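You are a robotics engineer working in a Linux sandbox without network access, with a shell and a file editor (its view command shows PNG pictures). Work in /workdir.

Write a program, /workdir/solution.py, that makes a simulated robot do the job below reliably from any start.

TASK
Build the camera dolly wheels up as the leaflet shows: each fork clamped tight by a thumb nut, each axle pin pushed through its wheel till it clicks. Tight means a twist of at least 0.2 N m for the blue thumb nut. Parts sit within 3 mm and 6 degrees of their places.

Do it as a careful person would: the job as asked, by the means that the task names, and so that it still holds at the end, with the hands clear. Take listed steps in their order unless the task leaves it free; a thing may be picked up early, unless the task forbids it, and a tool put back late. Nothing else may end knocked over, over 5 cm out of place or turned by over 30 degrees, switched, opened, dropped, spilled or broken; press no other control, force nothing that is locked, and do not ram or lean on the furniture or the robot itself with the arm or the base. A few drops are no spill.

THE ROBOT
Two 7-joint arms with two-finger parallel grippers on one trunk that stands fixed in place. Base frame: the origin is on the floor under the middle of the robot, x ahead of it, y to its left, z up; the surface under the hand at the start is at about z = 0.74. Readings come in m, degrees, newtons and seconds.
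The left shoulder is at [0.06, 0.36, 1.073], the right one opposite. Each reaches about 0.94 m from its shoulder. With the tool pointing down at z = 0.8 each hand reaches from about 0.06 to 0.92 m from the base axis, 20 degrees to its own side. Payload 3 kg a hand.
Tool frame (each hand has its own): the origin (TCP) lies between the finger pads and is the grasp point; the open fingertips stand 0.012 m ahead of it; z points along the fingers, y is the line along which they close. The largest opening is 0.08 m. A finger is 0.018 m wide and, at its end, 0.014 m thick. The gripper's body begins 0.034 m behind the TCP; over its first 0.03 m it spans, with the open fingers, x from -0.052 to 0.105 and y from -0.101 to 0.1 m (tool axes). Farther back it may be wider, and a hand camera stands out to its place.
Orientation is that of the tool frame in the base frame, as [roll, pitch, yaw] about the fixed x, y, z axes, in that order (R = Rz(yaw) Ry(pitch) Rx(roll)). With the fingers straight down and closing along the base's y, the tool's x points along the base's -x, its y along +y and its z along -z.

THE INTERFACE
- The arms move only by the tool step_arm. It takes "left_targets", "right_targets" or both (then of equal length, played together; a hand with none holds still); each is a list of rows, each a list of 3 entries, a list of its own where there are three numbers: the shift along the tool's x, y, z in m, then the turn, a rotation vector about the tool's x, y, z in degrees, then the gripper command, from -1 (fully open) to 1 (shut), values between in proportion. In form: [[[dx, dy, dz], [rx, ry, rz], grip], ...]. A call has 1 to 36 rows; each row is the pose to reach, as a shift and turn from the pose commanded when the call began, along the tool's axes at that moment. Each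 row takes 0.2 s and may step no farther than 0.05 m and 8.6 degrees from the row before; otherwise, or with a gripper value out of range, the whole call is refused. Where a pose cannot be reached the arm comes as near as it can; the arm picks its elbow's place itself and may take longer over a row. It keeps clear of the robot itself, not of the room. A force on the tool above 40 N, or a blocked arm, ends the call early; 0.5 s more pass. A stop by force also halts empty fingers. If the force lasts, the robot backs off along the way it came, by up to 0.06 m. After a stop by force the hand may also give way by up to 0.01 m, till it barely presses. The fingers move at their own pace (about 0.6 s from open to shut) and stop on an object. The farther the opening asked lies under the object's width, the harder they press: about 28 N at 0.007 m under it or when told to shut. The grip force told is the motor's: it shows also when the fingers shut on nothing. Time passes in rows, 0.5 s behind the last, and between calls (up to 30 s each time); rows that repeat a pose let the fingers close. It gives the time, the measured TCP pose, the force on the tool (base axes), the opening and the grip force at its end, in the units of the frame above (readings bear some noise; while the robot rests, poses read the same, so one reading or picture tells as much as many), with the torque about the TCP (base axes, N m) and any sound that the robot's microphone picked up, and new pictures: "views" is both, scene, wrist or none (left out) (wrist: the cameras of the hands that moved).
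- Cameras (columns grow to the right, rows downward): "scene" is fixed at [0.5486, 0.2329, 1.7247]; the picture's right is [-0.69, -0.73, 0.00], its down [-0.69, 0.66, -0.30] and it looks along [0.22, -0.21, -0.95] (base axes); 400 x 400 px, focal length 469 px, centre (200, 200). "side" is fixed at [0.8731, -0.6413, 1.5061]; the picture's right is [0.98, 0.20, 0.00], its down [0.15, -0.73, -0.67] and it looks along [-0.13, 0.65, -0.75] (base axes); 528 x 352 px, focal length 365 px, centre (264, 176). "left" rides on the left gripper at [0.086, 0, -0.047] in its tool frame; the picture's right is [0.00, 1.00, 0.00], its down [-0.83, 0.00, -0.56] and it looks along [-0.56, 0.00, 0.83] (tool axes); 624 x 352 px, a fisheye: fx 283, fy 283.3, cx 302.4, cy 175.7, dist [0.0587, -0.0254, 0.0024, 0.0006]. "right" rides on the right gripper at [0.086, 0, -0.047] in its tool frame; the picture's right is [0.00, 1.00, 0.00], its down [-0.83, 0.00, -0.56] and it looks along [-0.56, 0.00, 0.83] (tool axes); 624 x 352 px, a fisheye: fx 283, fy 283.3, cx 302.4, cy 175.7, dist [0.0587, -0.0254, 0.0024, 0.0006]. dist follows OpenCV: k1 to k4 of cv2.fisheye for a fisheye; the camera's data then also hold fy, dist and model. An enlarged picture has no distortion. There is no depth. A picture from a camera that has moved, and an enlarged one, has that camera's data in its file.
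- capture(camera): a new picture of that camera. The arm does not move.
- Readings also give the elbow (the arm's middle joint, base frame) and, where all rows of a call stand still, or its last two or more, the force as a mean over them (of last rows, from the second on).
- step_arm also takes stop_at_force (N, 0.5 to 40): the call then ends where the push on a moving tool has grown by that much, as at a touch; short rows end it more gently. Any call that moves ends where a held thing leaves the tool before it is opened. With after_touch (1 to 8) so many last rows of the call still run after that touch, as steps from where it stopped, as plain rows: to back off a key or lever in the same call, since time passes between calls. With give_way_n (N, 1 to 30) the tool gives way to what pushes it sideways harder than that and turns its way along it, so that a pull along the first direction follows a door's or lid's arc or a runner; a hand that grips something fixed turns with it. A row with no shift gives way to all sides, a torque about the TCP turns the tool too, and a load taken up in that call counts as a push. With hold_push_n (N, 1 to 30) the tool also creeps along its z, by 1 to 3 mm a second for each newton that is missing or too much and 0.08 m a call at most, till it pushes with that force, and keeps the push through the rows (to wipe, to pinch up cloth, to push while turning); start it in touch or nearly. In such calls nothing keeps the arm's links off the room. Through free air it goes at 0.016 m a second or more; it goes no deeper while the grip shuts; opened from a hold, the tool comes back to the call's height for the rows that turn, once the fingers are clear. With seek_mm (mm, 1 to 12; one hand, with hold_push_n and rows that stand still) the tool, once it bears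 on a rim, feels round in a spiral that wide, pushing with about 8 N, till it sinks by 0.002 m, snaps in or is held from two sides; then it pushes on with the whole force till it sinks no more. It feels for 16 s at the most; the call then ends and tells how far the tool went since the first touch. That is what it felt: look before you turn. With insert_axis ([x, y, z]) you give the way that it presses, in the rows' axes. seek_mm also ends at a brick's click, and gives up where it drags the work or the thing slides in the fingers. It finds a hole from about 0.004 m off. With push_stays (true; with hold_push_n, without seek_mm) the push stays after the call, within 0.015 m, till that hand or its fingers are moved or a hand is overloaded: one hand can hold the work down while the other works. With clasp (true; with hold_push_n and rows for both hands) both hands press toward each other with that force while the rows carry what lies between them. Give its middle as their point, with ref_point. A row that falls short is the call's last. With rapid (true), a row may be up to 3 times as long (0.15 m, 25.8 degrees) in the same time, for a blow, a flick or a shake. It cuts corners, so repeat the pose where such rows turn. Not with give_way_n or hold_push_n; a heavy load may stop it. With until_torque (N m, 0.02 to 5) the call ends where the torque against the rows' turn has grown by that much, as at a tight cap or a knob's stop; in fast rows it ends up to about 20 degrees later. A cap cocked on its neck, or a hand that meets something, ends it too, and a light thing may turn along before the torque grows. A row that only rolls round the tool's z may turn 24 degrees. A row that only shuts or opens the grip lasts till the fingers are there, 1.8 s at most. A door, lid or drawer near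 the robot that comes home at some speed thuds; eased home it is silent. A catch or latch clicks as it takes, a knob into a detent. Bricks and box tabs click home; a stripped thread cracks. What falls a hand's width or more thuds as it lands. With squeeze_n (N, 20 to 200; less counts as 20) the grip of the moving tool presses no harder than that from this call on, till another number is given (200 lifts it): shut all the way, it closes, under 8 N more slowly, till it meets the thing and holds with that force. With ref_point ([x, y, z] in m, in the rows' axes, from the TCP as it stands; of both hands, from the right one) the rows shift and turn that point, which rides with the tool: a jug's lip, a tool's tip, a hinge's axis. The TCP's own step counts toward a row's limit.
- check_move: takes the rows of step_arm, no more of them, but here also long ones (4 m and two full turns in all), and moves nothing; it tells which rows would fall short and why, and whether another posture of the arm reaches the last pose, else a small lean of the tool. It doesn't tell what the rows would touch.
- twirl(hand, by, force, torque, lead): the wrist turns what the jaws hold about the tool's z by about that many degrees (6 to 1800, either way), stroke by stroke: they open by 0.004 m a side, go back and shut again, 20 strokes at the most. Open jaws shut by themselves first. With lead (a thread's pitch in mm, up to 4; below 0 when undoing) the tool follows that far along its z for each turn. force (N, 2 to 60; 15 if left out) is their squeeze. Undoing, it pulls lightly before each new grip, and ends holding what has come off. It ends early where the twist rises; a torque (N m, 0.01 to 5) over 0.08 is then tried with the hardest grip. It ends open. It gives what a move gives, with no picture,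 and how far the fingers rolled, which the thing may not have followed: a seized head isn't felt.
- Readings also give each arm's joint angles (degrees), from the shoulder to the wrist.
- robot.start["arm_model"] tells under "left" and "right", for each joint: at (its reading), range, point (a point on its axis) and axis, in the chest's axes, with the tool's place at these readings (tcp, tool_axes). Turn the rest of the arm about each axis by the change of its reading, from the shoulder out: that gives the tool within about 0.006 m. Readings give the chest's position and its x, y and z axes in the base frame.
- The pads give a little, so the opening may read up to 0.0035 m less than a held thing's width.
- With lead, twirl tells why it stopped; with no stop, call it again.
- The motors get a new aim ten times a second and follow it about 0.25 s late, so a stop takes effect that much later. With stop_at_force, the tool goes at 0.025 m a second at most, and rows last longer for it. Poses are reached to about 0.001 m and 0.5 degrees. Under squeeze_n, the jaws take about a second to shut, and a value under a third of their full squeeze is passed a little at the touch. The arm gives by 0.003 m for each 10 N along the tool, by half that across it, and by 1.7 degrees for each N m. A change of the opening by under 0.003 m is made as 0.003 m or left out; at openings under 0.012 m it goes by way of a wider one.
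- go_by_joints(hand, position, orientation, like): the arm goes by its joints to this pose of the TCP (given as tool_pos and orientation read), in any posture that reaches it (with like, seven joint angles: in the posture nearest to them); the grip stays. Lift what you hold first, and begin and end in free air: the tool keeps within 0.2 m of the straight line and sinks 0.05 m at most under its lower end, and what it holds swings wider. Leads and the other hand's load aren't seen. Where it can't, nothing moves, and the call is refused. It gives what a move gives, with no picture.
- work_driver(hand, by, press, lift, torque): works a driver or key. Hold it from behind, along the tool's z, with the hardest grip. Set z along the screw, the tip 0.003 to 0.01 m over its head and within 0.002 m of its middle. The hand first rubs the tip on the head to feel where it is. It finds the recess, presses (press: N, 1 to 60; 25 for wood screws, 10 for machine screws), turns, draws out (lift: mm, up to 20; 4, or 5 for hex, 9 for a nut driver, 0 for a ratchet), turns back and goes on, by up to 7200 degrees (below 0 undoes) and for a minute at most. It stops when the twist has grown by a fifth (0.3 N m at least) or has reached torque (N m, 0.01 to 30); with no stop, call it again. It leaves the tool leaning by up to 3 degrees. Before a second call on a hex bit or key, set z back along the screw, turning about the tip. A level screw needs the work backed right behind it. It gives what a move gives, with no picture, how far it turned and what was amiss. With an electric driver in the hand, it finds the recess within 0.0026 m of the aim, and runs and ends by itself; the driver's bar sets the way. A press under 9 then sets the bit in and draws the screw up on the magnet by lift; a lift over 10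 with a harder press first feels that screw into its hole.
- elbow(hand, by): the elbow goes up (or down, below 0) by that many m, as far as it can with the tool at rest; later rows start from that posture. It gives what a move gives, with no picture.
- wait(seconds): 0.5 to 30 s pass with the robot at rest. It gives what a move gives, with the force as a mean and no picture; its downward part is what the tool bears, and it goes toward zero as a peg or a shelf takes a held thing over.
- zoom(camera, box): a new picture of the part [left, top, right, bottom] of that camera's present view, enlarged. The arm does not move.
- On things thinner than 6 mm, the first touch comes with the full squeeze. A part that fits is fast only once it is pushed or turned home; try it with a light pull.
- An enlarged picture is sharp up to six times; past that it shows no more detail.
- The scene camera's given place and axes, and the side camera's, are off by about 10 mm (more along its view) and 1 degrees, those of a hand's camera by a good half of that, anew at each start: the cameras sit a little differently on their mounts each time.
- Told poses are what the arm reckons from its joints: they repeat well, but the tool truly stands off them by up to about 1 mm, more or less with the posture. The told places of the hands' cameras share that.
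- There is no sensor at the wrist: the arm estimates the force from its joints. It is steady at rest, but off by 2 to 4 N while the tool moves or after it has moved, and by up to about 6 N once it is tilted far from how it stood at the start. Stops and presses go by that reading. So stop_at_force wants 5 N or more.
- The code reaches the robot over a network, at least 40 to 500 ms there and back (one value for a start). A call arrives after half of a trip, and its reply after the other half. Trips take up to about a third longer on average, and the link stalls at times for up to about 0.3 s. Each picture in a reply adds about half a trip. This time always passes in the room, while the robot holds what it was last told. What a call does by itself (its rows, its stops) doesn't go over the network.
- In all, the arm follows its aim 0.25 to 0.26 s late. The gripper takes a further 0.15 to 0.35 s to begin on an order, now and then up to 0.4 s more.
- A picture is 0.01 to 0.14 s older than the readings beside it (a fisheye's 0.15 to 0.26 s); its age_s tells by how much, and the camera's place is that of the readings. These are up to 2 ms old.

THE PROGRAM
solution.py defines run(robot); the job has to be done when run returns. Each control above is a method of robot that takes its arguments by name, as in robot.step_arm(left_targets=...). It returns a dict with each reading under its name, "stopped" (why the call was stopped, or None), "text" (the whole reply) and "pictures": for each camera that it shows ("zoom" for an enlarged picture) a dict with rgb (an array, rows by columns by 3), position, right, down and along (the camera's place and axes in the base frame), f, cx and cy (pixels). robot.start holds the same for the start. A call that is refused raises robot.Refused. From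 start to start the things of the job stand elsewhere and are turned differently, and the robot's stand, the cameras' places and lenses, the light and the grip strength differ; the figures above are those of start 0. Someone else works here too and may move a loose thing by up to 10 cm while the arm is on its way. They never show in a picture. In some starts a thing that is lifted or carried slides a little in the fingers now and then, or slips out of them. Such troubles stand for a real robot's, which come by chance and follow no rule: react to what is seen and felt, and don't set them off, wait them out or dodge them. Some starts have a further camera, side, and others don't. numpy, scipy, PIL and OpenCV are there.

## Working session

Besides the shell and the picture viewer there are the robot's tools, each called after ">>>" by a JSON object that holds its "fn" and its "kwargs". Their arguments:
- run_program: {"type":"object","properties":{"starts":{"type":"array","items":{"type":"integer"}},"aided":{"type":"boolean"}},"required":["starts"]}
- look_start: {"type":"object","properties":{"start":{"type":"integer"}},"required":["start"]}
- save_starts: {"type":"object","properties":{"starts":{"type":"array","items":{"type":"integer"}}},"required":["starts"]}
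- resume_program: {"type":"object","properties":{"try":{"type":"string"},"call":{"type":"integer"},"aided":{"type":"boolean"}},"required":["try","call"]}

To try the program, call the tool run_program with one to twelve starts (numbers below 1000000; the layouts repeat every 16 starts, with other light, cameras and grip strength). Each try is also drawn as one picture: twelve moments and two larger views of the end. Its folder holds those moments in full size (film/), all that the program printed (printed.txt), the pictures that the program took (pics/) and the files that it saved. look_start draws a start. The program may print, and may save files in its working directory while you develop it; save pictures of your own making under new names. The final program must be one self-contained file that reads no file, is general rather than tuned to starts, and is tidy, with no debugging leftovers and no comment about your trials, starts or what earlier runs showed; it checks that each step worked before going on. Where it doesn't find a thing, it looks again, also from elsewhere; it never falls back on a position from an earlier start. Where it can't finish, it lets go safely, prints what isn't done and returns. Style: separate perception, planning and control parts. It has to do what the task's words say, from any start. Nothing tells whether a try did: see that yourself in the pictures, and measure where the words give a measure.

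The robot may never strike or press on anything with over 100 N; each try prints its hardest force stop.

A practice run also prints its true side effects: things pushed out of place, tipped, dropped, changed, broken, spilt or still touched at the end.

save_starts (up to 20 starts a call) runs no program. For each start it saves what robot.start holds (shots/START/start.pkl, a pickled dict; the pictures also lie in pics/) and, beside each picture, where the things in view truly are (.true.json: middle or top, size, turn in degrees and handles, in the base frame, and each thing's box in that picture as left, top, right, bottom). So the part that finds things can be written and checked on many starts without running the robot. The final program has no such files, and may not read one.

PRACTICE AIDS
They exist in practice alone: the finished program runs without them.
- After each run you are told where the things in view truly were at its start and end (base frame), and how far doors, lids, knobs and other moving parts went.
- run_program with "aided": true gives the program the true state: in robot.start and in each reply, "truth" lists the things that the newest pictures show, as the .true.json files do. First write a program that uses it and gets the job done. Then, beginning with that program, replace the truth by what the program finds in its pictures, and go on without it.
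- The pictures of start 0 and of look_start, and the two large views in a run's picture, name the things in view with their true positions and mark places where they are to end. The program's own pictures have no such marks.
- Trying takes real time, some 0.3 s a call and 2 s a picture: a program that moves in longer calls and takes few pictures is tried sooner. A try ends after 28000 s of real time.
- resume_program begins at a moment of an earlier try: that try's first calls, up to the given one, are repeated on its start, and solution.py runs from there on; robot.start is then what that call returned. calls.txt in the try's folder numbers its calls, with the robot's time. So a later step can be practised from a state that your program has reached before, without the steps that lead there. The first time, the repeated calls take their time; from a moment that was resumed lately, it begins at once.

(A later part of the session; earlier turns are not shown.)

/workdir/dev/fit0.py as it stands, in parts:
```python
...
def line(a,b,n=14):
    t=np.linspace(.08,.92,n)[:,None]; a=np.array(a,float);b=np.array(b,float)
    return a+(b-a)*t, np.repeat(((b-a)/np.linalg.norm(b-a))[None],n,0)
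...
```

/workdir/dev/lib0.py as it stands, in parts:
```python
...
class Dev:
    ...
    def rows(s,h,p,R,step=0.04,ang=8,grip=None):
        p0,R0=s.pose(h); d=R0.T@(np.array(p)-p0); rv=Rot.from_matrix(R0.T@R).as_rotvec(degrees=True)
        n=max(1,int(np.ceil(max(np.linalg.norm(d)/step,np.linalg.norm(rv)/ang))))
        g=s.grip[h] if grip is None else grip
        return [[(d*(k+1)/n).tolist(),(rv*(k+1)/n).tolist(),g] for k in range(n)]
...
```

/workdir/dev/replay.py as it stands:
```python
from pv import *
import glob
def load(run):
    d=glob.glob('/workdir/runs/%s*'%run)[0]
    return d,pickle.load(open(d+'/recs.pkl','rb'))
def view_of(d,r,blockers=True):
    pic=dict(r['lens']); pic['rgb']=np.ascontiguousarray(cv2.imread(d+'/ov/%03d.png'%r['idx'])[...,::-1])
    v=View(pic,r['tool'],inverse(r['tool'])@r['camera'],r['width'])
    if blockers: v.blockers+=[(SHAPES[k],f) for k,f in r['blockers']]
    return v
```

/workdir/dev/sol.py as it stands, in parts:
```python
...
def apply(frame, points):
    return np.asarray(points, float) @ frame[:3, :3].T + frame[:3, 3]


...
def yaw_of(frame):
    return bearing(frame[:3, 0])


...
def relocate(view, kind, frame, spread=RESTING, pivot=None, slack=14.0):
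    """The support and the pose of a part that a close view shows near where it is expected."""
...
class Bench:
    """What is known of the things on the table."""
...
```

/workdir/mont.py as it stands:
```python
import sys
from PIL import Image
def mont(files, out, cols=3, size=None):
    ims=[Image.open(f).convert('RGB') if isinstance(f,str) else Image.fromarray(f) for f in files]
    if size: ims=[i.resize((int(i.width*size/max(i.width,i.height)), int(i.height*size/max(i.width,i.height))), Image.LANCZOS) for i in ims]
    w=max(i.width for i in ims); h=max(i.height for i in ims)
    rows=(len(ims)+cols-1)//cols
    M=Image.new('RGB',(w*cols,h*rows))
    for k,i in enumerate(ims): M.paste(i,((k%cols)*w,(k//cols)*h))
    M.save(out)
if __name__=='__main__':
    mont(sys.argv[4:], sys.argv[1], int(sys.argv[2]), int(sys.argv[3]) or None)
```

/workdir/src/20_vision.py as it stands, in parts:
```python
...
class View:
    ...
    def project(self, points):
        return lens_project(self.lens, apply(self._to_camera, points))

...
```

View /workdir/m1.png

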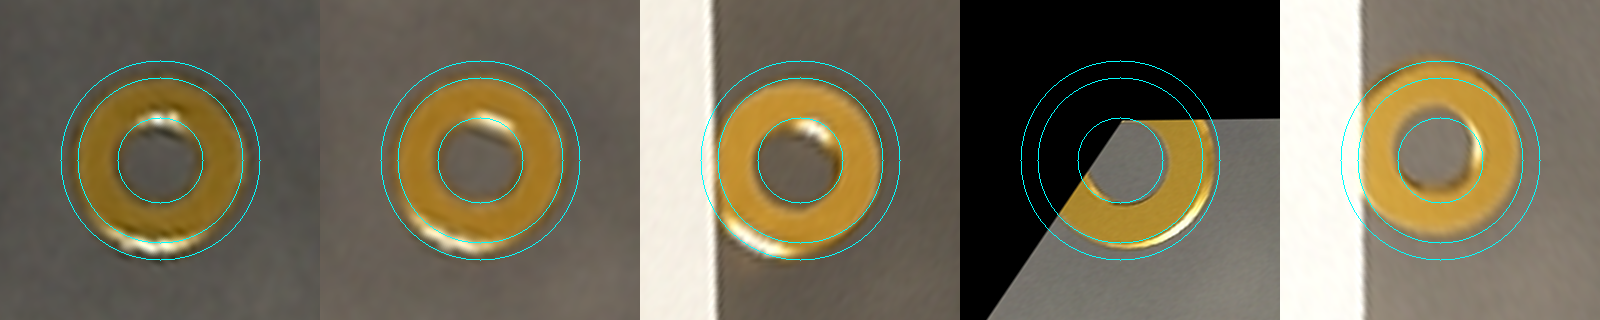

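```bash
cd /workdir/dev && cat > t6.py <<'E'
from replay import *
import copy
d,R=load('016')
def around(shape,point,radius):
    s=copy.copy(shape); s._sketches={}
    s.rows=shape.rows[np.linalg.norm(shape.rows[:,:2]-point[:2],axis=1)<radius]
    s.sides=shape.sides[np.linalg.norm(shape.sides[:,:2]-point[:2],axis=1)<radius]
    return s
B=Bench(); names={s.name:s for s in B.sites}
for r in R:
    if r['kind']=='deck' and r['name']=='relocate':
        v=view_of(d,r); start=r['args'][0]; piv=r['kw']['pivot']
        site=min(B.sites,key=lambda s:np.linalg.norm((start@s.offset)[:3,3]-piv))
        loc=around(SHAPES['deck'],apply(site.offset,(25,0,0)),62); stud=around(SHAPES['deck'],site.offset[:3,3],10)
        S.SHAPES['loc']=loc
        sc,f=relocate(v,'loc',start,pivot=piv)
        o=site.offset[:3,3]
        s2,f2=fit(v,stud,f,(2,2,.1,.01,.01,.01),spans=(1,.8,.6,.6))
        print(r['idx'],site.name,'old %.2f'%r['result'][0],apply(r['result'][1],o)[:2],'%.1f'%yaw_of(r['result'][1]),'| loc %.2f'%sc,apply(f,o)[:2],'%.1f'%yaw_of(f),'| stud %.2f'%s2,apply(f2,o)[:2])
E
python3 t6.py; grep -E 'relocate (17|24|39) ' ../runs/016_start16/log.txt
```

```text
16 near right old 0.59 [725.5 -72.9] 68.6 | loc 0.49 [725.75 -73.  ] 68.2 | stud 0.58 [725.26 -73.15]
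22 near left old 0.64 [762.96  21.02] 67.9 | loc 0.66 [762.89  20.87] 67.9 | stud 0.75 [763.12  21.01]
23 near left old 0.48 [763.14  22.28] 68.0 | loc 0.54 [763.62  22.53] 69.0 | stud 0.69 [763.63  22.54]
26 far right old 0.32 [ 837.13 -117.71] 68.5 | loc 0.49 [ 838.14 -118.09] 68.1 | stud 0.82 [ 838.13 -118.1 ]
37 far left old 0.54 [717.85 -24.27] 103.7 | loc 0.54 [718.  -24.3] 104.3 | stud 0.79 [717.81 -24.2 ]
38 far left old 0.62 [719.4  -25.44] 104.1 | loc 0.68 [719.31 -25.39] 104.2 | stud 0.84 [719.18 -25.28]
 127.0 #46 relocate 17 fork 0.83 [-0.3  0.7  0.1  0.5 -0.1  0. ] at [726.3 -72.9 747.7] -111.4 col 1.00
 205.6 #84 relocate 24 fork 0.88 [-1.2  0.1  0.7 -0.4  0.2 -0.4] at [762.6  21.2 748.4] 67.7 col 1.00
 376.5 #151 relocate 39 fork 0.82 [-0.3 -0.7 -0.3 -0.5 -0.4  0.3] at [720.1 -25.5 747.4] 104.3 col 1.00
```

```bash
cd /workdir/dev && cat > t7.py <<'E'
from replay import *
d,R=load('016')
ims=[]
for r in R:
    if r['idx'] in (37,16) and r['name']=='held_pose':
        v=view_of(d,r)
        ys,zs=np.meshgrid(np.arange(-75,75,.2),np.arange(20,-45,-.2))
        px=v.project(apply(v.tool,np.dstack([np.full(ys.shape,9.),ys,zs]))).astype(np.float32)
        im=cv2.remap(v.rgb,px,None,cv2.INTER_CUBIC)
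        for y in range(-70,71,10): cv2.line(im,(int((y+75)*5),0),(int((y+75)*5),400),(0,255,255) if y else (255,0,0),1)
        for z in range(-40,21,10): cv2.line(im,(0,int((20-z)*5)),(750,int((20-z)*5)),(0,255,255) if z else (255,0,0),1)
        ims.append(im)
cv2.imwrite('../m1.png',np.hstack(ims)[...,::-1])
E
python3 t7.py
```

```text
(no output)
```

View /workdir/m1.png

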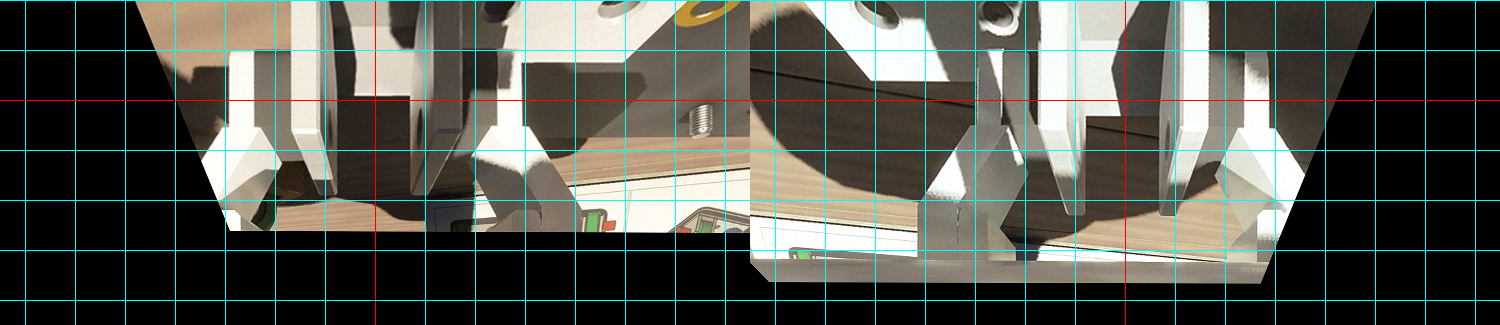

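```bash
cd /workdir && python3 - <<'E'
import json,glob
for s in range(16):
    T={}
    for f in glob.glob('shots/%d/pics/*.true.json'%s):
        j=json.load(open(f)); 
        for t in (j if isinstance(j,list) else j.get('things',j)):
            T[(t['name'],tuple(t.get('middle',t.get('top'))))]=t
    if s==0:
        seen=set()
        for k,t in T.items():
            if k[0] not in seen: print({a:b for a,b in t.items() if a!='box'}); seen.add(k[0])
    print(s,[(k[0][:8],[int(x*1000) for x in k[1]],t.get('turn',t.get('turn_deg'))) for k,t in T.items() if 'leaf' in k[0] or 'rack' in k[0] or 'wheel'==k[0][-5:]])
E
cat lay.py | head -30; python3 mont.py m1.png 3 520 runs/016_start16/ov/0{61,67,73,74,75,65}.jpg
```

```text
import json,glob,pickle
for i in range(16):
    th={}
    for f in glob.glob(f'shots/{i}/pics/*.true.json'):
        for t in json.load(open(f))['things']:
            th[(t['name'],tuple(t['centre']))]=t
    s=pickle.load(open(f'shots/{i}/start.pkl','rb'))
    print('--',i, list(s['pictures'].keys()), s['left_tool_pos'], s['right_tool_pos'], s['pictures']['scene']['position'], s['chest position'])
    names=sorted(set(k[0] for k in th))
    for n in names:
        L=[t for k,t in th.items() if k[0]==n]
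        L.sort(key=lambda t:t['centre'][1])
        print('  ',n,L[0]['size'],L[0]['foot_top_z'],' '.join('(%.3f,%.3f,%d)'%(t['centre'][0],t['centre'][1],t['yaw']) for t in L))Traceback (most recent call last):
  File "<stdin>", line 7, in <module>
TypeError: 'NoneType' object is not iterable
```

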